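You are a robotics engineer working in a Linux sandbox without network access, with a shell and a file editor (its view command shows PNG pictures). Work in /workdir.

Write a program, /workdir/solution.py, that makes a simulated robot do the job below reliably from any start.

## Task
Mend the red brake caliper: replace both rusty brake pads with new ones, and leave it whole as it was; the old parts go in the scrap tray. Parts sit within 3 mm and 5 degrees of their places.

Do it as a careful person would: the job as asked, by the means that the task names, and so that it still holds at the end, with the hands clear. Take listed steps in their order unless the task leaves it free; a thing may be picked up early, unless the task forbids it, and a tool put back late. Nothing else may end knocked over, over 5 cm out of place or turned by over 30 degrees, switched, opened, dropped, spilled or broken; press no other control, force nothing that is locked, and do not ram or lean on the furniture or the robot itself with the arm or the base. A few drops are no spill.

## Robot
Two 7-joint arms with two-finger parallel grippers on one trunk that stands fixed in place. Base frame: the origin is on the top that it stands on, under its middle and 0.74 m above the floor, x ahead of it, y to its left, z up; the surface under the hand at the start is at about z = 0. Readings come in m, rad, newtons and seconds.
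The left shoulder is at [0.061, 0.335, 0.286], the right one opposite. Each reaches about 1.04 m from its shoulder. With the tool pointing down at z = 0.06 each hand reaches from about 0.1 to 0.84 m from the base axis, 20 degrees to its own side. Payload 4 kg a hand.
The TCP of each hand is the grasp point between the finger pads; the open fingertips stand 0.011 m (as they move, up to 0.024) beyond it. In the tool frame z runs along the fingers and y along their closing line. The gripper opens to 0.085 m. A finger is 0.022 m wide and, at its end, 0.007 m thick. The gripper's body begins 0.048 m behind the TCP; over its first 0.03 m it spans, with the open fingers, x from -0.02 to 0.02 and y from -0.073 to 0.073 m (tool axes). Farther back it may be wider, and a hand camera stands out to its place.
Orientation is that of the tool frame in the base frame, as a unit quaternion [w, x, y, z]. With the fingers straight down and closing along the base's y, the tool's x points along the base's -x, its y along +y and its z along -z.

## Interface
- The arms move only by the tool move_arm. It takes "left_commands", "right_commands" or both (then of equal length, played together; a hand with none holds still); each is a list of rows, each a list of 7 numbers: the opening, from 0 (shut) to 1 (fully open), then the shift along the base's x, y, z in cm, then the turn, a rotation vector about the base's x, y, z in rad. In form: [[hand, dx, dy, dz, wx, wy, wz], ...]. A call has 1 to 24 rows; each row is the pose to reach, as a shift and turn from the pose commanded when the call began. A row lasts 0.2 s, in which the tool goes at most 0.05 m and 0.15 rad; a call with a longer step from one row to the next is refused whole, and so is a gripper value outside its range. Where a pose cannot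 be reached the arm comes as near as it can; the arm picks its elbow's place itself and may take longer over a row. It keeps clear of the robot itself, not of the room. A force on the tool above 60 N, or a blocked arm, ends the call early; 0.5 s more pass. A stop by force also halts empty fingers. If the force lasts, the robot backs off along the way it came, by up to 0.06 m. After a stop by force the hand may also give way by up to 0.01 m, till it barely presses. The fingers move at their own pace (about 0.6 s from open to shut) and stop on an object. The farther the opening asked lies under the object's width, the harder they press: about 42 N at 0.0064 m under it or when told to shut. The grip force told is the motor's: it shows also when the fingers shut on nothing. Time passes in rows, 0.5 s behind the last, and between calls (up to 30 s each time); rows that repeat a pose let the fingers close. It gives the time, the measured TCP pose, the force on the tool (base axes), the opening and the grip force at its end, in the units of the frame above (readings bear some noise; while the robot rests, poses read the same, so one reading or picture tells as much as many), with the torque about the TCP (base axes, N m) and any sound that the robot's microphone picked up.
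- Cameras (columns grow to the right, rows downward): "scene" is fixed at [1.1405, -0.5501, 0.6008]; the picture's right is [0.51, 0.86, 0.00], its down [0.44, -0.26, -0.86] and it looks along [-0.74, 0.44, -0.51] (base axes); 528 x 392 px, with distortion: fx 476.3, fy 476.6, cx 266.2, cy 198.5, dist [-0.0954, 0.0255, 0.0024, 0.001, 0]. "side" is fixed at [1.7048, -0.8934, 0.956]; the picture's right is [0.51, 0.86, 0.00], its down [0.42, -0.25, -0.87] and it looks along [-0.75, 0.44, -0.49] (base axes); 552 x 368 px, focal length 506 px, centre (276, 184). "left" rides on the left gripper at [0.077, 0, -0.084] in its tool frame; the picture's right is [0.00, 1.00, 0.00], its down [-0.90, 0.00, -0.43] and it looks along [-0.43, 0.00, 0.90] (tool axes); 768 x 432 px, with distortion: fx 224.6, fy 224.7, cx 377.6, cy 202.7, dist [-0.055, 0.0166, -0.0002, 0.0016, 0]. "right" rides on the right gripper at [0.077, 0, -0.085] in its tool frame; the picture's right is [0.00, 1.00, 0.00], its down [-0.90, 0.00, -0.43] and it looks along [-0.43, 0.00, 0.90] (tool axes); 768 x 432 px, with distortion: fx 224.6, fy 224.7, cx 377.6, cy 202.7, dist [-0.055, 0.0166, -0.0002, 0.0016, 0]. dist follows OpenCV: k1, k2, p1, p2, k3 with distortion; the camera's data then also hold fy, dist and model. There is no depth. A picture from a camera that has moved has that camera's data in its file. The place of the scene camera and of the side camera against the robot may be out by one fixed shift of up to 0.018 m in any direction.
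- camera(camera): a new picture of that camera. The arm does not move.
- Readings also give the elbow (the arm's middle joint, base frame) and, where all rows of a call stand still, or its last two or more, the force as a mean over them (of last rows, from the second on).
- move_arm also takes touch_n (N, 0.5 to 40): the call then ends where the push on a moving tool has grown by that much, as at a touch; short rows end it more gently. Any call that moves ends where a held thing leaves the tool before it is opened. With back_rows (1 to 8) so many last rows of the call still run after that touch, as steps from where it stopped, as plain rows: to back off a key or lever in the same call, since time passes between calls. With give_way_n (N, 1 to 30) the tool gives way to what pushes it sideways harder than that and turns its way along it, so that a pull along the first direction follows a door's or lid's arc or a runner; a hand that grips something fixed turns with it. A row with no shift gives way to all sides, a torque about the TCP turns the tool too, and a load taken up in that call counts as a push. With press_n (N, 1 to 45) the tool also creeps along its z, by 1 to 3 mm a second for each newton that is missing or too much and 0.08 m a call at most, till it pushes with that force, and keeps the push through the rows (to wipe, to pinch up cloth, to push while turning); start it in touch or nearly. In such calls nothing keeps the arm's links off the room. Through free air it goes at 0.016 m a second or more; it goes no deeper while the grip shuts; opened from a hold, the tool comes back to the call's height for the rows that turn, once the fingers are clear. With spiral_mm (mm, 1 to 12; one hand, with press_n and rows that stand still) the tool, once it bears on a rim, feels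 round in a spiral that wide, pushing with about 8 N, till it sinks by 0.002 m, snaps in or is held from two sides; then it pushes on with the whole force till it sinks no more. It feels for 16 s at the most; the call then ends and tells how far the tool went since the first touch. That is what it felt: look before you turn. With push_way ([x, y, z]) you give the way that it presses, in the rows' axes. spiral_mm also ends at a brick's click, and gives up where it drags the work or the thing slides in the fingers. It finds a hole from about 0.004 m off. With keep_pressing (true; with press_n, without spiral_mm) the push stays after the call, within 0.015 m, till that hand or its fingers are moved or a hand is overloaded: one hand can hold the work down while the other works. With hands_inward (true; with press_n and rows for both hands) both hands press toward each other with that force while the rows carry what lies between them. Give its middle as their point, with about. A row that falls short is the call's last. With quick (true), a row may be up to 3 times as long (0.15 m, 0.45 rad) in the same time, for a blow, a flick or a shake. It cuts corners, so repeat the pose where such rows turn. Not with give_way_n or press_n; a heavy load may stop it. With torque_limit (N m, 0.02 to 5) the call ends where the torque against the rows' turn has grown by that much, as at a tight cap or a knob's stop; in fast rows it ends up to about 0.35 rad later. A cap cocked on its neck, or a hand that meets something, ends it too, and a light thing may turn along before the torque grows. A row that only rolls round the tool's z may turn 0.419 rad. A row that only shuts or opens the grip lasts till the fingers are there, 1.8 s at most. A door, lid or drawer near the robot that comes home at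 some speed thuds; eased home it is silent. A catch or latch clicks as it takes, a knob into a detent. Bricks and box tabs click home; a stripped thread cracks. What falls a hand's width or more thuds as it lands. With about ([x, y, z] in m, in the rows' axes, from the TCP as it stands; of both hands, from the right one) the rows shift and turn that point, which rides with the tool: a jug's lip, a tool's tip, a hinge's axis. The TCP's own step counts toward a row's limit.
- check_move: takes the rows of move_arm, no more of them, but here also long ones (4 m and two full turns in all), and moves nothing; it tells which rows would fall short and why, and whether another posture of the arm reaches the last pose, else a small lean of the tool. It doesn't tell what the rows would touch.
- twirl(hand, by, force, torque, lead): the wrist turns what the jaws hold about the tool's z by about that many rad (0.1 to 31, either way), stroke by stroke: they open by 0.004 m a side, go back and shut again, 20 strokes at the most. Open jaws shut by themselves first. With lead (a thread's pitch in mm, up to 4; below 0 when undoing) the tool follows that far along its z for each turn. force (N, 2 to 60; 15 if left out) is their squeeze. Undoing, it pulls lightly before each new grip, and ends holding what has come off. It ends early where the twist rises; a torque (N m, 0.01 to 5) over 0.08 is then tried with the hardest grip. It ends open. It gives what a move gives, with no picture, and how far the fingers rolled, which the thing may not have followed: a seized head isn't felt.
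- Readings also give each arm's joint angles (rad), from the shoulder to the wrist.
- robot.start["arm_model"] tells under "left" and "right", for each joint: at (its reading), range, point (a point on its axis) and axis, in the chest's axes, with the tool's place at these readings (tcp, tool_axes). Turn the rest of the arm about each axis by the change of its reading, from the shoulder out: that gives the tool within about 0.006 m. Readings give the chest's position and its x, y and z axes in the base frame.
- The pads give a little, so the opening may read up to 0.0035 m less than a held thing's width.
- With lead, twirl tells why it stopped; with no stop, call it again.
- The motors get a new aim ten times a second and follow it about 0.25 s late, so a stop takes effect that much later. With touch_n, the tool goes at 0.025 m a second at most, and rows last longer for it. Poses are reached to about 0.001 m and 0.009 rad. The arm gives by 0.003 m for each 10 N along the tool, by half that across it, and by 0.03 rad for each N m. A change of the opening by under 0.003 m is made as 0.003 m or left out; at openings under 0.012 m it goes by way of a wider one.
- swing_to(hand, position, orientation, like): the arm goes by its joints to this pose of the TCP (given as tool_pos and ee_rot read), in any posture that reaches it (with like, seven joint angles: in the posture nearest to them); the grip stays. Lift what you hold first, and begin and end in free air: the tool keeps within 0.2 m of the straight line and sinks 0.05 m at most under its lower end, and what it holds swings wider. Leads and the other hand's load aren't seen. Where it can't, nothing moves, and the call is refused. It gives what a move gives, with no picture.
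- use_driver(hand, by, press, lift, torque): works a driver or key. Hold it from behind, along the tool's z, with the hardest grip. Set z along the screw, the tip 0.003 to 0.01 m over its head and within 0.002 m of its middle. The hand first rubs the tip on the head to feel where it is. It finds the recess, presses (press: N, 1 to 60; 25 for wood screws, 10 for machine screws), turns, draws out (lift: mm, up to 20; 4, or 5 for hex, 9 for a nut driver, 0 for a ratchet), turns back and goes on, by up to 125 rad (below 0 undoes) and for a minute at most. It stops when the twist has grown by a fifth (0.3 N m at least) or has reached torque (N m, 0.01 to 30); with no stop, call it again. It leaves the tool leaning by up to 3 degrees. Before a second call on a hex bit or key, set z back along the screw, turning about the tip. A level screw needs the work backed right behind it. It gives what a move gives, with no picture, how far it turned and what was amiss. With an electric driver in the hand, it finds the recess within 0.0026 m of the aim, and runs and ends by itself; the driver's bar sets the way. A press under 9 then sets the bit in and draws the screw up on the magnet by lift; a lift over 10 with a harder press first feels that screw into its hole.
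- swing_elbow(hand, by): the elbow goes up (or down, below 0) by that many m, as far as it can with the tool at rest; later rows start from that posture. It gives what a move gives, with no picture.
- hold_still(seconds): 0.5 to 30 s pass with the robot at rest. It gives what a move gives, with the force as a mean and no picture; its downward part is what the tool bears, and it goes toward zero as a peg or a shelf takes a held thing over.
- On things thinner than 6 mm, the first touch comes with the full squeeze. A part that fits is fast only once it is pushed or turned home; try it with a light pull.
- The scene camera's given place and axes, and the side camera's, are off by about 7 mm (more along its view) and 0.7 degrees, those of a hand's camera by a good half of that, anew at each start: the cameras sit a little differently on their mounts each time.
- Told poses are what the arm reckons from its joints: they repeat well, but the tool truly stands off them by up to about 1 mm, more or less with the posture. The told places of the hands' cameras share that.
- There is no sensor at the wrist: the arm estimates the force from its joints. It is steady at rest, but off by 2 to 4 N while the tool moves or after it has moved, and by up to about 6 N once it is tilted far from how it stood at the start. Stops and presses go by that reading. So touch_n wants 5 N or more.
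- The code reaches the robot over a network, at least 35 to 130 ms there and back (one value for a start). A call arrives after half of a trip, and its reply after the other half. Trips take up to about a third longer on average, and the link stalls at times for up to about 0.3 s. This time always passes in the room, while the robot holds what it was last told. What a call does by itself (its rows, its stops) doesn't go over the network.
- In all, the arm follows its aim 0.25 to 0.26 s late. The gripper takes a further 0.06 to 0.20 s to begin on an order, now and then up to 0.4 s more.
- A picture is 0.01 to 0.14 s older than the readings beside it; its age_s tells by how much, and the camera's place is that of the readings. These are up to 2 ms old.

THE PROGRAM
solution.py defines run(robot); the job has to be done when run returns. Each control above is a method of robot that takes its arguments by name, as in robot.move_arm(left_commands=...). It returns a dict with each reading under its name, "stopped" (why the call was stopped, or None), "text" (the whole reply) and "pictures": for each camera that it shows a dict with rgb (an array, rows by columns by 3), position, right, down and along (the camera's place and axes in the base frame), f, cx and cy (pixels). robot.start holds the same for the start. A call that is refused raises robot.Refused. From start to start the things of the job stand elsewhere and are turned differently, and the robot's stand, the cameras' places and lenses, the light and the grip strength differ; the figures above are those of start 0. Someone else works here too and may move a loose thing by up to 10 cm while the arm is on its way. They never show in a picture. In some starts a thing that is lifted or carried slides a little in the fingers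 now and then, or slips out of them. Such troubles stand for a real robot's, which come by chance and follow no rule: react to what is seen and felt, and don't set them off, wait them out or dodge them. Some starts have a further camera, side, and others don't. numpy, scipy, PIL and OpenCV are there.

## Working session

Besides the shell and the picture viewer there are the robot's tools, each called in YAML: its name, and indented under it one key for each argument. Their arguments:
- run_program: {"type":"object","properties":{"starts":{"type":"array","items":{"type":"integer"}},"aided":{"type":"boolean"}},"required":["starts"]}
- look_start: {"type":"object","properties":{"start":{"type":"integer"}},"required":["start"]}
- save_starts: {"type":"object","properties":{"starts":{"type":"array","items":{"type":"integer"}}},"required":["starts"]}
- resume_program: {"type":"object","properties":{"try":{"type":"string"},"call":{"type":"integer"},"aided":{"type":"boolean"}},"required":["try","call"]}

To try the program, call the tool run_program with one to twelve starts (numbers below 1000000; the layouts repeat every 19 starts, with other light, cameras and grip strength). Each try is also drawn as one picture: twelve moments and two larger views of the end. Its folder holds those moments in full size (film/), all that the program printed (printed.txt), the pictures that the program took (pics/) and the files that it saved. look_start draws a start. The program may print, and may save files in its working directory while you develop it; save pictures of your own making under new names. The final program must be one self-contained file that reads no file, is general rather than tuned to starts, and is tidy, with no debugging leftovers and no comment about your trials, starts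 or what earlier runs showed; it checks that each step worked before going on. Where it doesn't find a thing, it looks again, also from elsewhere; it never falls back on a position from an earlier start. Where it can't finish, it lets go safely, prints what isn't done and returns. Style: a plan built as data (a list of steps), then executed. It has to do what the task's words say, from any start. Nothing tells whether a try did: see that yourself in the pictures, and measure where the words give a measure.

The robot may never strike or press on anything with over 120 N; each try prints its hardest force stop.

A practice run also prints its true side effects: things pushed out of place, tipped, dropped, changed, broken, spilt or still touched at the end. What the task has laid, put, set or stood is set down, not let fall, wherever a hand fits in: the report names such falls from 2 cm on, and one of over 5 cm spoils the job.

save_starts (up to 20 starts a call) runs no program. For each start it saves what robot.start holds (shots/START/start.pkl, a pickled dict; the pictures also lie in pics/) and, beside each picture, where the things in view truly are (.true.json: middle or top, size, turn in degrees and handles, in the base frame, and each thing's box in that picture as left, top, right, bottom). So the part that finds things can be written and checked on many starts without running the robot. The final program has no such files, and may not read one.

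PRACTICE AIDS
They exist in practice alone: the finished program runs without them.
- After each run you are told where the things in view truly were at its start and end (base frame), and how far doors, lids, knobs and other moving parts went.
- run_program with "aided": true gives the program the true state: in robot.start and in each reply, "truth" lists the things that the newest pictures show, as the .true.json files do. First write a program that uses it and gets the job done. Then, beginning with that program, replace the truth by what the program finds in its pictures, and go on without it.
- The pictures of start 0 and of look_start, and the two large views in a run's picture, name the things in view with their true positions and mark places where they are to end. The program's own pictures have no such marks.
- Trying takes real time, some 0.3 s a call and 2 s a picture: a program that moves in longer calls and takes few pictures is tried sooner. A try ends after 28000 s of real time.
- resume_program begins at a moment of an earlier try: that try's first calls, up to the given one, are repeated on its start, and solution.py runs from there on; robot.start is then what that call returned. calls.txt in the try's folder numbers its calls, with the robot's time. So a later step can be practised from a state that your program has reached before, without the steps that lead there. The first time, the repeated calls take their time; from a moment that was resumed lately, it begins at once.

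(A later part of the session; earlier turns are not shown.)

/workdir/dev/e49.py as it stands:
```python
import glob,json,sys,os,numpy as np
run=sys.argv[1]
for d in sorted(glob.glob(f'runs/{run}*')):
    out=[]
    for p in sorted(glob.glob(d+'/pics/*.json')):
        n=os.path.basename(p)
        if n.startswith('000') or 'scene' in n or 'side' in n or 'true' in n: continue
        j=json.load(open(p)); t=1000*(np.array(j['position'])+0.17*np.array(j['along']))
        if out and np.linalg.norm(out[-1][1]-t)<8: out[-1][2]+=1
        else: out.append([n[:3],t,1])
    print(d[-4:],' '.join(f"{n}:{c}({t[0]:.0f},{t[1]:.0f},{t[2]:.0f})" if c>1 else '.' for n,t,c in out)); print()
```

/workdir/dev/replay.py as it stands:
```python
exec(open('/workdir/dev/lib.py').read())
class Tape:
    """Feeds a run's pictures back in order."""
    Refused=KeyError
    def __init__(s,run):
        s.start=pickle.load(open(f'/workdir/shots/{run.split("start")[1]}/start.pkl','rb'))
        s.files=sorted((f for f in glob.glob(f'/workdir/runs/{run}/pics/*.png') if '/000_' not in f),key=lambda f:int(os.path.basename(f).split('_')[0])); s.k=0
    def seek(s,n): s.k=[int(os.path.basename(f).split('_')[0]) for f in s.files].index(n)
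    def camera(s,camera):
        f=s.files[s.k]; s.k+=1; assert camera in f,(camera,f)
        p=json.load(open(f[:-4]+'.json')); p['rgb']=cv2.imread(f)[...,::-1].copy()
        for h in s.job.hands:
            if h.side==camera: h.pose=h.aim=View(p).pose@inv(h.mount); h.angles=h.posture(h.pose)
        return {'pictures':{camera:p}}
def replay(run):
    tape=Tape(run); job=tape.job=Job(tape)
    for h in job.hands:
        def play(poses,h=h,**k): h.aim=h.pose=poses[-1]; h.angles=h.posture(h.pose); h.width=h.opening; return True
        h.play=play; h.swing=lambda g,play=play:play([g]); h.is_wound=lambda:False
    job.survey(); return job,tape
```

View /workdir/runs/052_start4005/film.png

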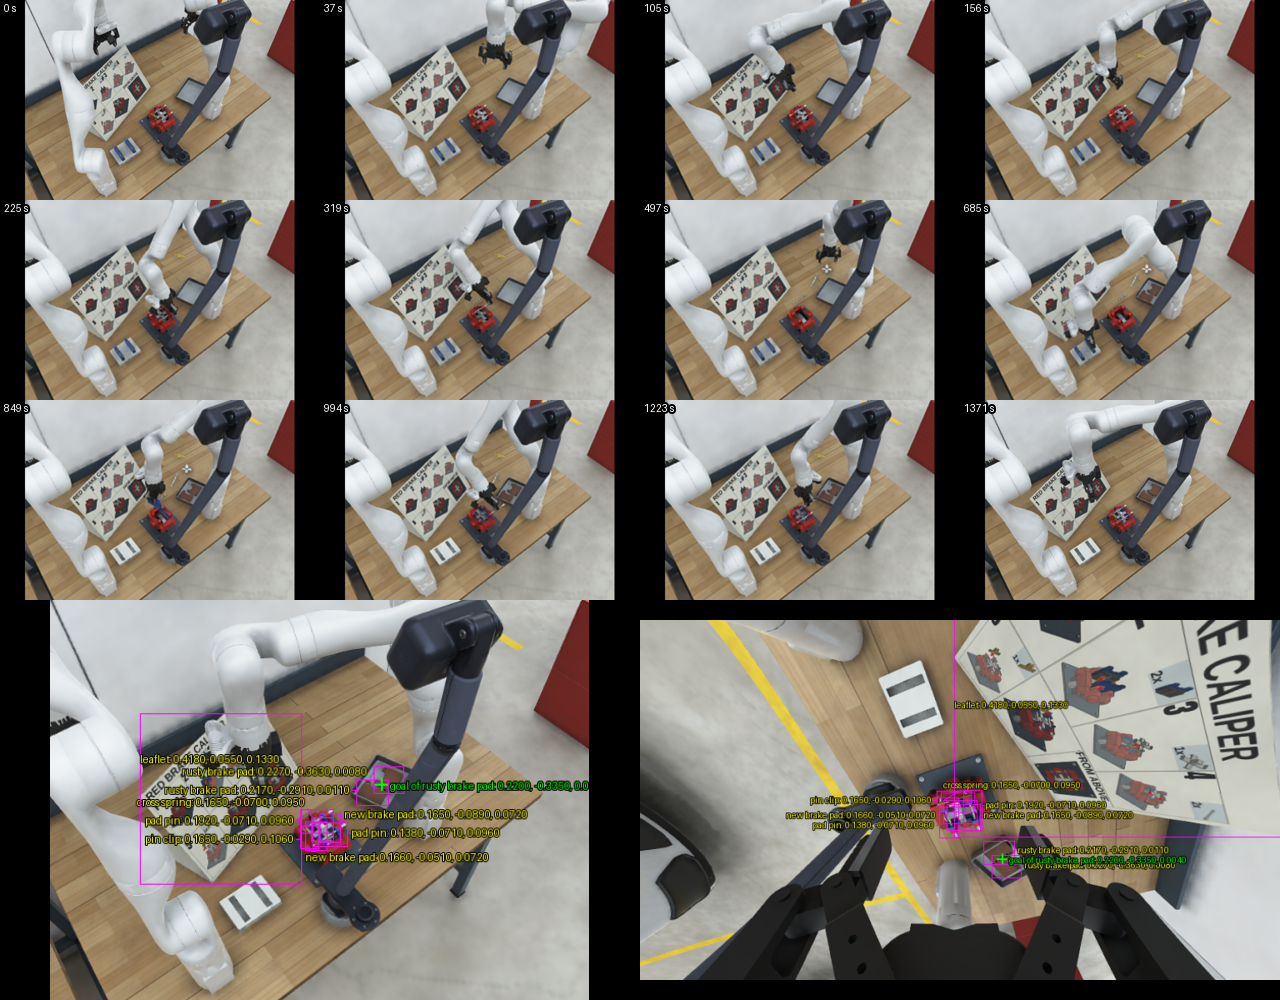

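```bash
cd /workdir; python3 dev/e49.py 052 2>&1 | cut -c1-250 | tail; ps aux --sort=-%cpu | head -4 | cut -c1-150
```

```text
4000 . . . 023:4(472,-137,66) 035:2(430,-136,107) 068:2(660,-261,12) 075:2(473,-163,96) 131:2(508,-163,96) 180:2(341,-201,6) 186:2(473,-107,96) 221:2(507,-109,96) 257:2(481,-280,7) 263:2(471,-136,95) 283:2(580,-260,11) 289:2(493,-135,73) . . 318:2(72

4005 . . . 025:4(167,-68,66) 035:2(165,-29,106) 070:2(500,-481,12) 078:2(138,-72,95) 112:2(138,-105,96) 146:2(300,-160,9) 152:2(193,-73,96) 191:4(192,-106,96) 251:2(359,-320,7) 258:2(165,-70,95) 281:2(380,-439,12) 287:2(164,-92,72) . . 315:2(223,-365

USER       PID %CPU %MEM    VSZ   RSS TTY      STAT START   TIME COMMAND
root         1  0.4  0.3  67992 15512 ?        S<Ll Jan03   6:22 /process_api --firecracker-init --addr 0.0.0.0:2024 --max-ws-buffer-size 32768 --bloc
root     14309  0.3  0.0      0     0 ?        I    03:10   0:47 [kdamond.0]
```

run_program:
  starts: [4001,4002,4003,4004,4006,4007,4008,4009,4010,4011,4012,4013]

```text
start 4001: the program ran to its end; ended at 1183 s after 603 calls; force stops 0; side effects: none; picture: runs/053_start4001/film.png
truly, at the start (base frame, m): new brake pad middle [0.198, -0.155, 0.036], turned 0.0 degrees; new brake pad middle [0.262, -0.155, 0.036], turned 0.0 degrees; cross spring middle [0.47, -0.135, 0.095], turned 0.0 degrees; pad pin middle [0.472, -0.162, 0.096], turned -92.0 degrees; pad pin middle [0.472, -0.108, 0.096], turned -92.0 degrees; pin clip middle [0.429, -0.135, 0.106], turned 0.0 degrees; rusty brake pad middle [0.448, -0.135, 0.072], turned 0.0 degrees; rusty brake pad middle [0.492, -0.135, 0.072], turned 180.0 degrees; scrap top [0.748, -0.128, 0.004], turned -6.0 degrees; leaflet middle [0.352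, 0.15, 0.133], turned 12.0 degrees
truly, at the end (base frame, m): new brake pad middle [0.489, -0.135, 0.072], turned -180.0 degrees; new brake pad middle [0.451, -0.135, 0.072], turned 0.0 degrees; cross spring middle [0.47, -0.135, 0.095], turned 0.0 degrees; pad pin middle [0.471, -0.162, 0.096], turned -91.0 degrees; pad pin middle [0.472, -0.108, 0.096], turned 90.0 degrees; pin clip middle [0.429, -0.135, 0.106], turned 0.0 degrees; rusty brake pad middle [0.708, -0.137, 0.008], turned -10.0 degrees; rusty brake pad middle [0.781, -0.112, 0.008], turned 82.0 degrees; scrap top [0.748, -0.128, 0.004], turned -6.0 degrees; leaflet middle [0.352, 0.15, 0.133], turned 12.0 degrees
Both pads are replaced and the caliper is whole again.

start 4002: the program ran to its end; ended at 1735 s after 880 calls; force stops 0; side effects: none; picture: runs/053_start4002/film.png
truly, at the start (base frame, m): new brake pad middle [0.802, 0.155, 0.036], turned 180.0 degrees; new brake pad middle [0.738, 0.155, 0.036], turned 180.0 degrees; cross spring middle [0.53, 0.135, 0.095], turned 180.0 degrees; pad pin middle [0.528, 0.162, 0.096], turned 88.0 degrees; pad pin middle [0.528, 0.108, 0.096], turned 88.0 degrees; pin clip middle [0.571, 0.135, 0.106], turned 180.0 degrees; rusty brake pad middle [0.552, 0.135, 0.072], turned 180.0 degrees; rusty brake pad middle [0.508, 0.135, 0.072], turned 0.0 degrees; scrap top [0.258, 0.23, 0.004], turned -176.0 degrees; leaflet middle [0.556, -0.139, 0.133], turned 177.0 degrees; scrap tray middle [0.258, 0.23, 0.015], turned -176.0 degrees
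truly, at the end (base frame, m): new brake pad middle [0.549, 0.135, 0.072], turned -180.0 degrees; new brake pad middle [0.512, 0.135, 0.072], turned 0.0 degrees; cross spring middle [0.53, 0.136, 0.095], turned -180.0 degrees; pad pin middle [0.528, 0.162, 0.096], turned -91.0 degrees; pad pin middle [0.528, 0.108, 0.096], turned -92.0 degrees; pin clip middle [0.571, 0.135, 0.106], turned -180.0 degrees; rusty brake pad middle [0.214, 0.216, 0.008], turned -168.0 degrees; rusty brake pad middle [0.288, 0.235, 0.008], turned -175.0 degrees; scrap top [0.258, 0.23, 0.004], turned -176.0 degrees; scrap tray middle [0.258, 0.23, 0.015], turned -176.0 degrees; leaflet middle [0.556, -0.139, 0.133], turned 177.0 degrees
Both pads are replaced and the caliper is whole again.

start 4003: the program ran to its end; ended at 1267 s after 647 calls; force stops 0; side effects: none; picture: runs/053_start4003/film.png
truly, at the start (base frame, m): new brake pad middle [0.198, -0.155, 0.036], turned 0.0 degrees; new brake pad middle [0.262, -0.155, 0.036], turned 0.0 degrees; cross spring middle [0.47, -0.135, 0.095], turned 0.0 degrees; pad pin middle [0.472, -0.162, 0.096], turned -92.0 degrees; pad pin middle [0.472, -0.108, 0.096], turned -92.0 degrees; pin clip middle [0.429, -0.135, 0.106], turned 0.0 degrees; rusty brake pad middle [0.448, -0.135, 0.072], turned 0.0 degrees; rusty brake pad middle [0.492, -0.135, 0.072], turned 180.0 degrees; scrap top [0.738, -0.131, 0.004], turned -14.0 degrees; leaflet middle [0.474, 0.101, 0.133], turned 1.0 degrees; scrap tray middle [0.738, -0.131, 0.015], turned -14.0 degrees
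truly, at the end (base frame, m): new brake pad middle [0.489, -0.135, 0.072], turned 180.0 degrees; new brake pad middle [0.451, -0.135, 0.072], turned 0.0 degrees; cross spring middle [0.47, -0.134, 0.095], turned 0.0 degrees; pad pin middle [0.471, -0.162, 0.096], turned 87.0 degrees; pad pin middle [0.472, -0.108, 0.096], turned 90.0 degrees; pin clip middle [0.429, -0.135, 0.106], turned 1.0 degrees; rusty brake pad middle [0.699, -0.134, 0.008], turned -10.0 degrees; rusty brake pad middle [0.772, -0.139, 0.008], turned -8.0 degrees; scrap top [0.738, -0.131, 0.004], turned -14.0 degrees; leaflet middle [0.474, 0.101, 0.133], turned 1.0 degrees
Both pads are replaced and the caliper is whole again.

start 4004: the program ran to its end; ended at 1331 s after 730 calls; force stops 0; side effects: none; picture: runs/053_start4004/film.png
truly, at the start (base frame, m): new brake pad middle [0.198, -0.155, 0.036], turned 0.0 degrees; new brake pad middle [0.262, -0.155, 0.036], turned 0.0 degrees; cross spring middle [0.47, -0.135, 0.095], turned 0.0 degrees; pad pin middle [0.472, -0.162, 0.096], turned -92.0 degrees; pad pin middle [0.472, -0.108, 0.096], turned -92.0 degrees; pin clip middle [0.429, -0.135, 0.106], turned 0.0 degrees; rusty brake pad middle [0.448, -0.135, 0.072], turned 0.0 degrees; rusty brake pad middle [0.492, -0.135, 0.072], turned 180.0 degrees; scrap top [0.678, -0.208, 0.004], turned -26.0 degrees; leaflet middle [0.399, 0.131, 0.133], turned -1.0 degrees
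truly, at the end (base frame, m): new brake pad middle [0.489, -0.135, 0.072], turned -180.0 degrees; new brake pad middle [0.451, -0.134, 0.072], turned 0.0 degrees; cross spring middle [0.47, -0.135, 0.095], turned 0.0 degrees; pad pin middle [0.472, -0.162, 0.096], turned 88.0 degrees; pad pin middle [0.472, -0.108, 0.096], turned 90.0 degrees; pin clip middle [0.429, -0.135, 0.106], turned 0.0 degrees; rusty brake pad middle [0.643, -0.203, 0.012], turned 19.0 degrees; rusty brake pad middle [0.713, -0.201, 0.008], turned 71.0 degrees; scrap top [0.678, -0.208, 0.004], turned -26.0 degrees; leaflet middle [0.399, 0.131, 0.133], turned -1.0 degrees; scrap tray middle [0.678, -0.208, 0.015], turned -26.0 degrees
Both pads are replaced and the caliper is whole again.

start 4006: the program ran to its end; ended at 1117 s after 593 calls; force stops 0; side effects: none; picture: runs/053_start4006/film.png
truly, at the start (base frame, m): new brake pad middle [0.802, 0.155, 0.036], turned 180.0 degrees; new brake pad middle [0.738, 0.155, 0.036], turned 180.0 degrees; cross spring middle [0.53, 0.135, 0.095], turned 180.0 degrees; pad pin middle [0.528, 0.162, 0.096], turned 88.0 degrees; pad pin middle [0.528, 0.108, 0.096], turned 88.0 degrees; pin clip middle [0.571, 0.135, 0.106], turned 180.0 degrees; rusty brake pad middle [0.552, 0.135, 0.072], turned 180.0 degrees; rusty brake pad middle [0.508, 0.135, 0.072], turned 0.0 degrees; scrap top [0.308, 0.218, 0.004], turned -164.0 degrees; leaflet middle [0.453, -0.174, 0.133], turned -168.0 degrees; scrap tray middle [0.308, 0.218, 0.015], turned -164.0 degrees
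truly, at the end (base frame, m): new brake pad middle [0.549, 0.135, 0.072], turned -180.0 degrees; new brake pad middle [0.511, 0.134, 0.072], turned 0.0 degrees; cross spring middle [0.53, 0.135, 0.095], turned -180.0 degrees; pad pin middle [0.528, 0.162, 0.096], turned -90.0 degrees; pad pin middle [0.528, 0.108, 0.096], turned -92.0 degrees; pin clip middle [0.571, 0.135, 0.106], turned -180.0 degrees; rusty brake pad middle [0.339, 0.238, 0.008], turned -54.0 degrees; rusty brake pad middle [0.277, 0.209, 0.008], turned -54.0 degrees; scrap top [0.308, 0.218, 0.004], turned -164.0 degrees; scrap tray middle [0.308, 0.218, 0.015], turned -164.0 degrees; leaflet middle [0.453, -0.174, 0.133], turned -168.0 degrees
Both pads are replaced and the caliper is whole again.

start 4007: the program ran to its end; ended at 1304 s after 649 calls; force stops 0; side effects: none; picture: runs/053_start4007/film.png
truly, at the start (base frame, m): new brake pad middle [0.198, -0.155, 0.036], turned 0.0 degrees; new brake pad middle [0.262, -0.155, 0.036], turned 0.0 degrees; cross spring middle [0.47, -0.135, 0.095], turned 0.0 degrees; pad pin middle [0.472, -0.162, 0.096], turned -92.0 degrees; pad pin middle [0.472, -0.108, 0.096], turned -92.0 degrees; pin clip middle [0.429, -0.135, 0.106], turned 0.0 degrees; rusty brake pad middle [0.448, -0.135, 0.072], turned 0.0 degrees; rusty brake pad middle [0.492, -0.135, 0.072], turned 180.0 degrees; scrap top [0.686, -0.244, 0.004], turned -10.0 degrees; leaflet middle [0.566, 0.148, 0.133], turned 16.0 degrees; scrap tray middle [0.686, -0.244, 0.015], turned -10.0 degrees
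truly, at the end (base frame, m): new brake pad middle [0.488, -0.135, 0.072], turned 180.0 degrees; new brake pad middle [0.451, -0.134, 0.072], turned 0.0 degrees; cross spring middle [0.47, -0.134, 0.095], turned 0.0 degrees; pad pin middle [0.472, -0.162, 0.096], turned 91.0 degrees; pad pin middle [0.472, -0.108, 0.096], turned 92.0 degrees; pin clip middle [0.429, -0.135, 0.106], turned 0.0 degrees; rusty brake pad middle [0.73, -0.267, 0.008], turned -43.0 degrees; rusty brake pad middle [0.66, -0.239, 0.008], turned -1.0 degrees; scrap top [0.686, -0.244, 0.004], turned -10.0 degrees; leaflet middle [0.566, 0.148, 0.133], turned 16.0 degrees; scrap tray middle [0.686, -0.244, 0.015], turned -10.0 degrees
Both pads are replaced and the caliper is whole again.

start 4008: the program ran to its end; ended at 1576 s after 858 calls; force stops 0; side effects: none; picture: runs/053_start4008/film.png
truly, at the start (base frame, m): new brake pad middle [0.802, 0.155, 0.036], turned 180.0 degrees; new brake pad middle [0.738, 0.155, 0.036], turned 180.0 degrees; cross spring middle [0.53, 0.135, 0.095], turned 180.0 degrees; pad pin middle [0.528, 0.162, 0.096], turned 88.0 degrees; pad pin middle [0.528, 0.108, 0.096], turned 88.0 degrees; pin clip middle [0.571, 0.135, 0.106], turned 180.0 degrees; rusty brake pad middle [0.552, 0.135, 0.072], turned 180.0 degrees; rusty brake pad middle [0.508, 0.135, 0.072], turned 0.0 degrees; scrap top [0.256, 0.256, 0.004], turned -154.0 degrees; leaflet middle [0.452, -0.143, 0.133], turned -169.0 degrees; scrap tray middle [0.256, 0.256, 0.015], turned -154.0 degrees
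truly, at the end (base frame, m): new brake pad middle [0.549, 0.136, 0.072], turned 180.0 degrees; new brake pad middle [0.511, 0.135, 0.072], turned 0.0 degrees; cross spring middle [0.53, 0.135, 0.095], turned -180.0 degrees; pad pin middle [0.528, 0.162, 0.096], turned -89.0 degrees; pad pin middle [0.528, 0.108, 0.096], turned -90.0 degrees; pin clip middle [0.571, 0.135, 0.106], turned -180.0 degrees; rusty brake pad middle [0.225, 0.227, 0.011], turned 26.0 degrees; rusty brake pad middle [0.277, 0.282, 0.008], turned 54.0 degrees; scrap top [0.256, 0.256, 0.004], turned -154.0 degrees; leaflet middle [0.452, -0.143, 0.133], turned -169.0 degrees; scrap tray middle [0.256, 0.256, 0.015], turned -154.0 degrees
Both pads are replaced and the caliper is whole again.

start 4009: the program ran to its end; ended at 1569 s after 812 calls; force stops 0; side effects: none; picture: runs/053_start4009/film.png
truly, at the start (base frame, m): new brake pad middle [0.198, -0.155, 0.036], turned 0.0 degrees; new brake pad middle [0.262, -0.155, 0.036], turned 0.0 degrees; cross spring middle [0.47, -0.135, 0.095], turned 0.0 degrees; pad pin middle [0.472, -0.162, 0.096], turned -92.0 degrees; pad pin middle [0.472, -0.108, 0.096], turned -92.0 degrees; pin clip middle [0.429, -0.135, 0.106], turned 0.0 degrees; rusty brake pad middle [0.448, -0.135, 0.072], turned 0.0 degrees; rusty brake pad middle [0.492, -0.135, 0.072], turned 180.0 degrees; scrap top [0.729, -0.093, 0.004], turned -26.0 degrees; leaflet middle [0.569, 0.152, 0.133], turned -4.0 degrees; scrap tray middle [0.729, -0.093, 0.015], turned -26.0 degrees
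truly, at the end (base frame, m): new brake pad middle [0.489, -0.136, 0.072], turned -180.0 degrees; new brake pad middle [0.452, -0.134, 0.072], turned 0.0 degrees; cross spring middle [0.47, -0.135, 0.095], turned 0.0 degrees; pad pin middle [0.472, -0.162, 0.096], turned -90.0 degrees; pad pin middle [0.473, -0.108, 0.096], turned 90.0 degrees; pin clip middle [0.429, -0.135, 0.106], turned 0.0 degrees; rusty brake pad middle [0.688, -0.088, 0.008], turned -25.0 degrees; rusty brake pad middle [0.761, -0.099, 0.008], turned 64.0 degrees; scrap top [0.729, -0.093, 0.004], turned -26.0 degrees; leaflet middle [0.569, 0.152, 0.133], turned -4.0 degrees
Both pads are replaced and the caliper is whole again.

start 4010: the program ran to its end; ended at 1248 s after 539 calls; force stops 0; side effects: none; picture: runs/053_start4010/film.png
truly, at the start (base frame, m): new brake pad middle [0.145, 0.202, 0.036], turned -90.0 degrees; new brake pad middle [0.145, 0.138, 0.036], turned -90.0 degrees; cross spring middle [0.165, -0.07, 0.095], turned -90.0 degrees; pad pin middle [0.138, -0.072, 0.096], turned 178.0 degrees; pad pin middle [0.192, -0.072, 0.096], turned 178.0 degrees; pin clip middle [0.165, -0.029, 0.106], turned -90.0 degrees; rusty brake pad middle [0.165, -0.048, 0.072], turned -90.0 degrees; rusty brake pad middle [0.165, -0.092, 0.072], turned 90.0 degrees; scrap top [0.224, -0.352, 0.004], turned -105.0 degrees; leaflet middle [0.43, 0.022, 0.133], turned -89.0 degrees; scrap tray middle [0.224, -0.352, 0.015], turned -105.0 degrees
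truly, at the end (base frame, m): new brake pad middle [0.144, 0.228, 0.026], turned -87.0 degrees; new brake pad middle [0.164, -0.089, 0.072], turned 90.0 degrees; cross spring middle [0.379, -0.301, 0.012], turned -135.0 degrees; pad pin middle [0.24, 0.1, 0.004], turned -167.0 degrees; pad pin middle [0.161, -0.54, 0.004], turned -152.0 degrees; pin clip middle [0.611, -0.568, 0.003], turned 118.0 degrees; rusty brake pad middle [0.225, -0.391, 0.008], turned 76.0 degrees; rusty brake pad middle [0.222, -0.318, 0.008], turned 168.0 degrees; scrap top [0.224, -0.352, 0.004], turned -105.0 degrees; scrap tray middle [0.224, -0.352, 0.015], turned -105.0 degrees
Stopped, because the second new pad was not found. Not done: fit the second new pad; put the spring back; push the first pin home; push the second pin home; snap the clip on.

start 4011: the program ran to its end; ended at 1167 s after 613 calls; force stops 0; side effects: none; picture: runs/053_start4011/film.png
truly, at the start (base frame, m): new brake pad middle [0.198, -0.155, 0.036], turned 0.0 degrees; new brake pad middle [0.262, -0.155, 0.036], turned 0.0 degrees; cross spring middle [0.47, -0.135, 0.095], turned 0.0 degrees; pad pin middle [0.472, -0.162, 0.096], turned -92.0 degrees; pad pin middle [0.472, -0.108, 0.096], turned -92.0 degrees; pin clip middle [0.429, -0.135, 0.106], turned 0.0 degrees; rusty brake pad middle [0.448, -0.135, 0.072], turned 0.0 degrees; rusty brake pad middle [0.492, -0.135, 0.072], turned 180.0 degrees; scrap top [0.692, -0.103, 0.004], turned 31.0 degrees; leaflet middle [0.515, 0.155, 0.133], turned -9.0 degrees; scrap tray middle [0.692, -0.103, 0.015], turned 31.0 degrees
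truly, at the end (base frame, m): new brake pad middle [0.489, -0.135, 0.072], turned 180.0 degrees; new brake pad middle [0.451, -0.135, 0.072], turned 0.0 degrees; cross spring middle [0.47, -0.136, 0.095], turned 1.0 degrees; pad pin middle [0.472, -0.162, 0.096], turned -90.0 degrees; pad pin middle [0.472, -0.108, 0.096], turned 91.0 degrees; pin clip middle [0.429, -0.135, 0.106], turned 0.0 degrees; rusty brake pad middle [0.665, -0.132, 0.008], turned 134.0 degrees; rusty brake pad middle [0.72, -0.087, 0.008], turned 134.0 degrees; scrap top [0.692, -0.103, 0.004], turned 31.0 degrees; leaflet middle [0.515, 0.155, 0.133], turned -9.0 degrees; scrap tray middle [0.692, -0.103, 0.015], turned 31.0 degrees
Both pads are replaced and the caliper is whole again.

start 4012: the program ran to its end; ended at 1201 s after 624 calls; force stops 0; side effects: none; picture: runs/053_start4012/film.png
truly, at the start (base frame, m): new brake pad middle [0.198, -0.155, 0.036], turned 0.0 degrees; new brake pad middle [0.262, -0.155, 0.036], turned 0.0 degrees; cross spring middle [0.47, -0.135, 0.095], turned 0.0 degrees; pad pin middle [0.472, -0.162, 0.096], turned -92.0 degrees; pad pin middle [0.472, -0.108, 0.096], turned -92.0 degrees; pin clip middle [0.429, -0.135, 0.106], turned 0.0 degrees; rusty brake pad middle [0.448, -0.135, 0.072], turned 0.0 degrees; rusty brake pad middle [0.492, -0.135, 0.072], turned 180.0 degrees; scrap top [0.68, -0.135, 0.004], turned -20.0 degrees; leaflet middle [0.415, 0.112, 0.133], turned -11.0 degrees; scrap tray middle [0.68, -0.135, 0.015], turned -20.0 degrees
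truly, at the end (base frame, m): new brake pad middle [0.489, -0.135, 0.072], turned 180.0 degrees; new brake pad middle [0.451, -0.136, 0.072], turned 0.0 degrees; cross spring middle [0.47, -0.135, 0.095], turned 0.0 degrees; pad pin middle [0.471, -0.162, 0.096], turned -91.0 degrees; pad pin middle [0.471, -0.108, 0.096], turned -96.0 degrees; pin clip middle [0.429, -0.135, 0.106], turned 0.0 degrees; rusty brake pad middle [0.645, -0.135, 0.012], turned 25.0 degrees; rusty brake pad middle [0.715, -0.127, 0.008], turned 76.0 degrees; scrap top [0.68, -0.135, 0.004], turned -20.0 degrees; leaflet middle [0.415, 0.112, 0.133], turned -11.0 degrees; scrap tray middle [0.68, -0.135, 0.015], turned -20.0 degrees
Both pads are replaced and the caliper is whole again.

start 4013: the program ran to its end; ended at 1124 s after 597 calls; force stops 0; side effects: none; picture: runs/053_start4013/film.png
truly, at the start (base frame, m): new brake pad middle [0.198, -0.155, 0.036], turned 0.0 degrees; new brake pad middle [0.262, -0.155, 0.036], turned 0.0 degrees; cross spring middle [0.47, -0.135, 0.095], turned 0.0 degrees; pad pin middle [0.472, -0.162, 0.096], turned -92.0 degrees; pad pin middle [0.472, -0.108, 0.096], turned -92.0 degrees; pin clip middle [0.429, -0.135, 0.106], turned 0.0 degrees; rusty brake pad middle [0.448, -0.135, 0.072], turned 0.0 degrees; rusty brake pad middle [0.492, -0.135, 0.072], turned 180.0 degrees; scrap top [0.699, -0.152, 0.004], turned 28.0 degrees; leaflet middle [0.419, 0.154, 0.133], turned 17.0 degrees; scrap tray middle [0.699, -0.152, 0.015], turned 28.0 degrees
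truly, at the end (base frame, m): new brake pad middle [0.488, -0.135, 0.072], turned 180.0 degrees; new brake pad middle [0.451, -0.135, 0.072], turned 0.0 degrees; cross spring middle [0.47, -0.135, 0.095], turned 1.0 degrees; pad pin middle [0.471, -0.162, 0.096], turned -88.0 degrees; pad pin middle [0.472, -0.108, 0.096], turned -90.0 degrees; pin clip middle [0.429, -0.135, 0.106], turned 0.0 degrees; rusty brake pad middle [0.674, -0.178, 0.008], turned 162.0 degrees; rusty brake pad middle [0.734, -0.133, 0.008], turned 26.0 degrees; scrap top [0.699, -0.152, 0.004], turned 28.0 degrees; leaflet middle [0.419, 0.154, 0.133], turned 17.0 degrees; scrap tray middle [0.699, -0.152, 0.015], turned 28.0 degrees
Both pads are replaced and the caliper is whole again.
```

```bash
cd /workdir; cmp solution.py dev/builds/solution_052.py && echo same; python3 dev/e49.py 053 2>&1 | grep -A0 "^4010" | cut -c1-1500; ls runs/053_start4010; ls runs/053_start4010/pics | tail -30 | tr '\n' ' '; cat dev/e49.py; cat dev/mock3.py | head -70
```

```text
same
4010 . . . 023:4(166,-71,65) 035:2(164,-29,106) 069:2(540,-541,12) 077:2(137,-72,96) 118:4(137,-107,96) 178:2(240,100,10) 185:2(193,-73,96) 224:4(192,-106,95) 285:2(159,-541,9) 294:2(163,-71,95) 314:2(379,-301,18) 325:2(165,-92,73) . . . . 362:2(164,-48,72) . . 399:2(225,-389,33) 406:2(144,139,36) . 435:2(164,-90,72) 440:2(145,202,37) . 460:4(144,201,50) . . . . . . . . . . . 514:4(170,211,-9) . . . 535:2(108,225,23) 541:2(185,241,-19) . . . . . . . . . . . . . . . .
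calls.txt
film
film.png
pics
printed.txt
solution.py
550_right.json 550_right.png 553_right.json 553_right.png 558_right.json 558_right.png 562_right.json 562_right.png 564_right.json 564_right.png 566_right.json 566_right.png 569_right.json 569_right.png 572_right.json 572_right.png 575_right.json 575_right.png 578_right.json 578_right.png 581_right.json 581_right.png 583_right.json 583_right.png 587_right.json 587_right.png 590_right.json 590_right.png 593_right.json 593_right.png import glob,json,sys,os,numpy as np
run=sys.argv[1]
for d in sorted(glob.glob(f'runs/{run}*')):
    out=[]
    for p in sorted(glob.glob(d+'/pics/*.json')):
        n=os.path.basename(p)
        if n.startswith('000') or 'scene' in n or 'side' in n or 'true' in n: continue
        j=json.load(open(p)); t=1000*(np.array(j['position'])+0.17*np.array(j['along']))
        if out and np.linalg.norm(out[-1][1]-t)<8: out[-1][2]+=1
        else: out.append([n[:3],t,1])
    print(d[-4:],' '.join(f"{n}:{c}({t[0]:.0f},{t[1]:.0f},{t[2]:.0f})" if c>1 else '.' for n,t,c in out)); print()
# whole plan with ideal physics on a replayed survey, things jittered
import sys,io,contextlib
args=sys.argv[1:]; sys.argv=sys.argv[:1]
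exec(open('/workdir/dev/mock2.py').read())
src=open('/workdir/dev/replay.py').read().split('\n',1)[1]; exec(src)
import copy as _c
N=int(os.environ.get('N',3))
for run in args:
    search=_search; job,tape=replay(run); P={t.name:t.pose for t in job.bench.things}; B=job.bench; maps=(B.wood,B.bare); W=job.worker
    for k in range(N):
        rng=np.random.default_rng(int(run[-4:])*10+k)
        job=Job(tape); b=job.bench; hand=[h for h in job.hands if h.side==W.hand.side][0]; job.worker=Worker(hand,b); hand.pose=hand.aim=W.hand.pose; hand.angles=W.hand.angles; hand.text=''
        J=lambda mm,deg:shift(*rng.uniform(-mm,mm,2))@turn('z',rng.uniform(-deg,deg))
        job.caliper.pose=P['caliper']@J(3,1); job.rack.pose=P['rack']@J(4,2); job.tray.pose=P['scrap tray']@J(6,5)
        for n in ('first new pad','second new pad'): job.parts[n].pose=job.rack.pose@inv(P['rack'])@P[n]
        job.fill_seats(); b.wood,b.bare=maps; b.learn([])
        f=io.StringIO()
        with contextlib.redirect_stdout(f): mock(job,PLAN)
        step='';out=[];g=0
        for l in f.getvalue().split('\n'):
            if l[:1].isalpha() and l[0].islower() and not l.startswith('cpu'): step=l
            elif 'grip' in l: g+=1
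            elif l.strip(): out.append(step[-14:]+': '+l.strip()[:60])
        print(run,int(run[-4:])%19,k,'choices',g,' | '.join(out),flush=True)
```

View /workdir/runs/053_start4010/film.png

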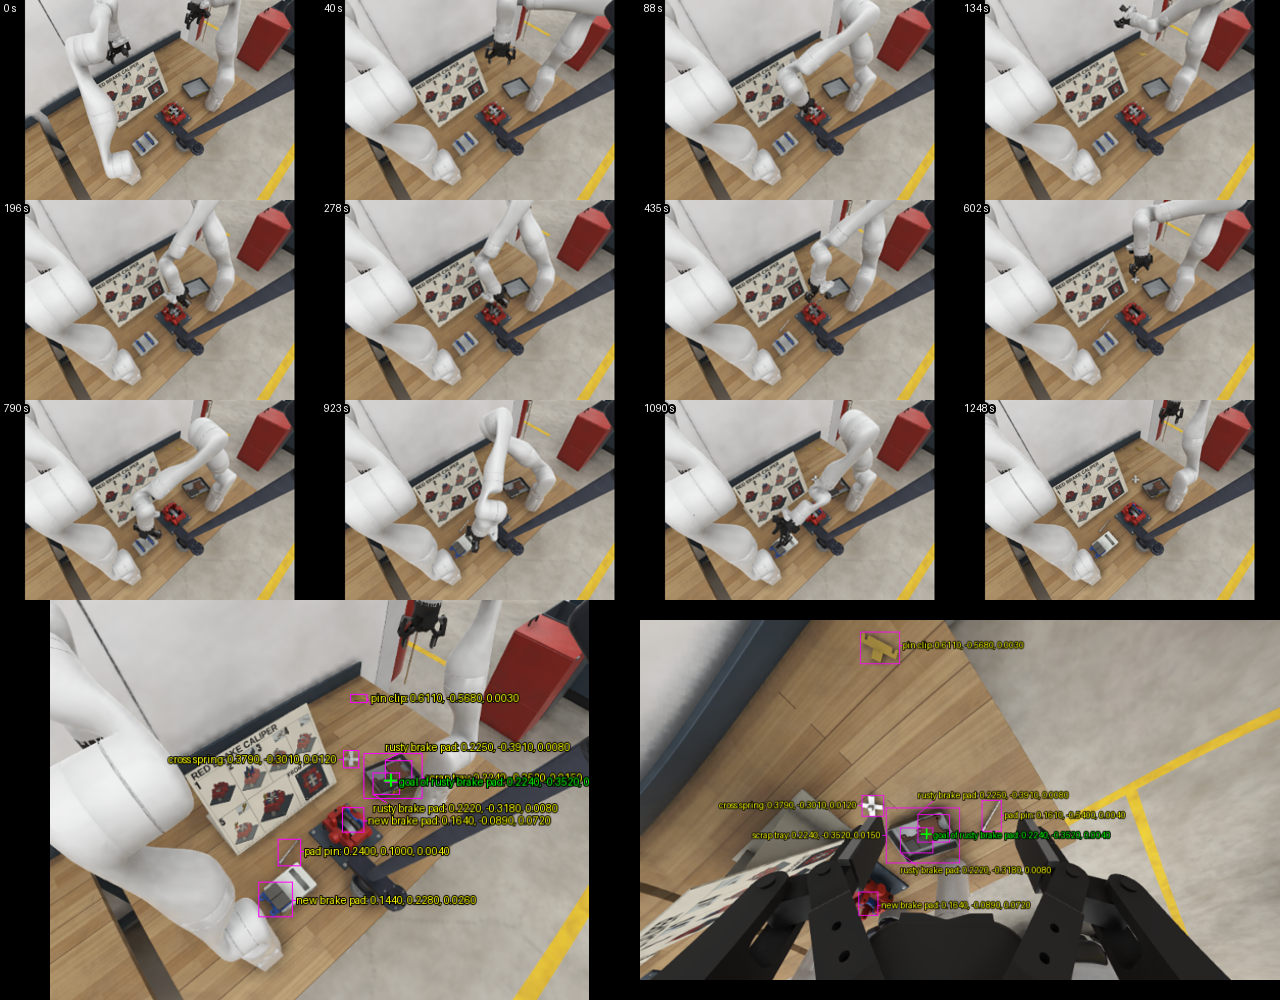

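```bash
cd /workdir && cat dev/replay.py; sed -n '436,470p' runs/053_start4010/calls.txt | tr '\n' ';' | cut -c1-1200; echo; python3 - <<'EOF'
import cv2,glob,numpy as np
fs=[f for f in sorted(glob.glob('runs/053_start4010/pics/*_right.png')) if 455<int(f.split('/')[-1][:3])<545]
print([f.split('/')[-1][:3] for f in fs])
sel=fs[:4]+fs[4:7]+fs[-13:-8]
ims=[cv2.imread(f)[60:360,200:600] for f in sel]
for im,f in zip(ims,sel): cv2.putText(im,f.split('/')[-1][:3],(5,20),0,0.7,(0,255,255),2)
cv2.imwrite('/tmp/m4010.png',np.vstack([np.hstack(ims[i:i+4]) for i in range(0,12,4)]))
EOF
```

```text
exec(open('/workdir/dev/lib.py').read())
class Tape:
    """Feeds a run's pictures back in order."""
    Refused=KeyError
    def __init__(s,run):
        s.start=pickle.load(open(f'/workdir/shots/{run.split("start")[1]}/start.pkl','rb'))
        s.files=sorted((f for f in glob.glob(f'/workdir/runs/{run}/pics/*.png') if '/000_' not in f),key=lambda f:int(os.path.basename(f).split('_')[0])); s.k=0
    def seek(s,n): s.k=[int(os.path.basename(f).split('_')[0]) for f in s.files].index(n)
    def camera(s,camera):
        f=s.files[s.k]; s.k+=1; assert camera in f,(camera,f)
        p=json.load(open(f[:-4]+'.json')); p['rgb']=cv2.imread(f)[...,::-1].copy()
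        for h in s.job.hands:
            if h.side==camera: h.pose=h.aim=View(p).pose@inv(h.mount); h.angles=h.posture(h.pose)
        return {'pictures':{camera:p}}
def replay(run):
    tape=Tape(run); job=tape.job=Job(tape)
    for h in job.hands:
        def play(poses,h=h,**k): h.aim=h.pose=poses[-1]; h.angles=h.posture(h.pose); h.width=h.opening; return True
        h.play=play; h.swing=lambda g,play=play:play([g]); h.is_wound=lambda:False
    job.survey(); return job,tape
436 965.7 s move_arm;437 970.2 s move_arm;438 971.4 s move_arm;439 971.5 s camera;440 974.7 s move_arm;441 974.8 s camera;442 978.6 s move_arm;443 978.6 s camera;444 991.6 s move_arm;445 995.4 s move_arm;446 995.4 s camera;447 997.2 s move_arm;448 998.2 s move_arm;449 1000.0 s move_arm;450 1004.3 s swing_to;451 1008.8 s move_arm;452 1011.0 s move_arm;453 1011.1 s camera;454 1015.7 s move_arm;455 1016.6 s move_arm;456 1016.7 s camera;457 1019.3 s move_arm;458 1019.4 s camera;459 1032.9 s move_arm;460 1034.5 s move_arm;461 1034.5 s camera;462 1039.0 s move_arm;463 1039.1 s camera;464 1041.7 s move_arm;465 1041.8 s camera;466 1044.3 s move_arm;467 1044.4 s camera;468 1055.5 s move_arm;469 1060.1 s move_arm;470 1062.5 s move_arm;

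['460', '463', '465', '467', '472', '479', '482', '486', '490', '493', '495', '498', '505', '508', '510', '514', '516', '518', '520', '524', '527', '530', '535', '537', '541', '543']
```

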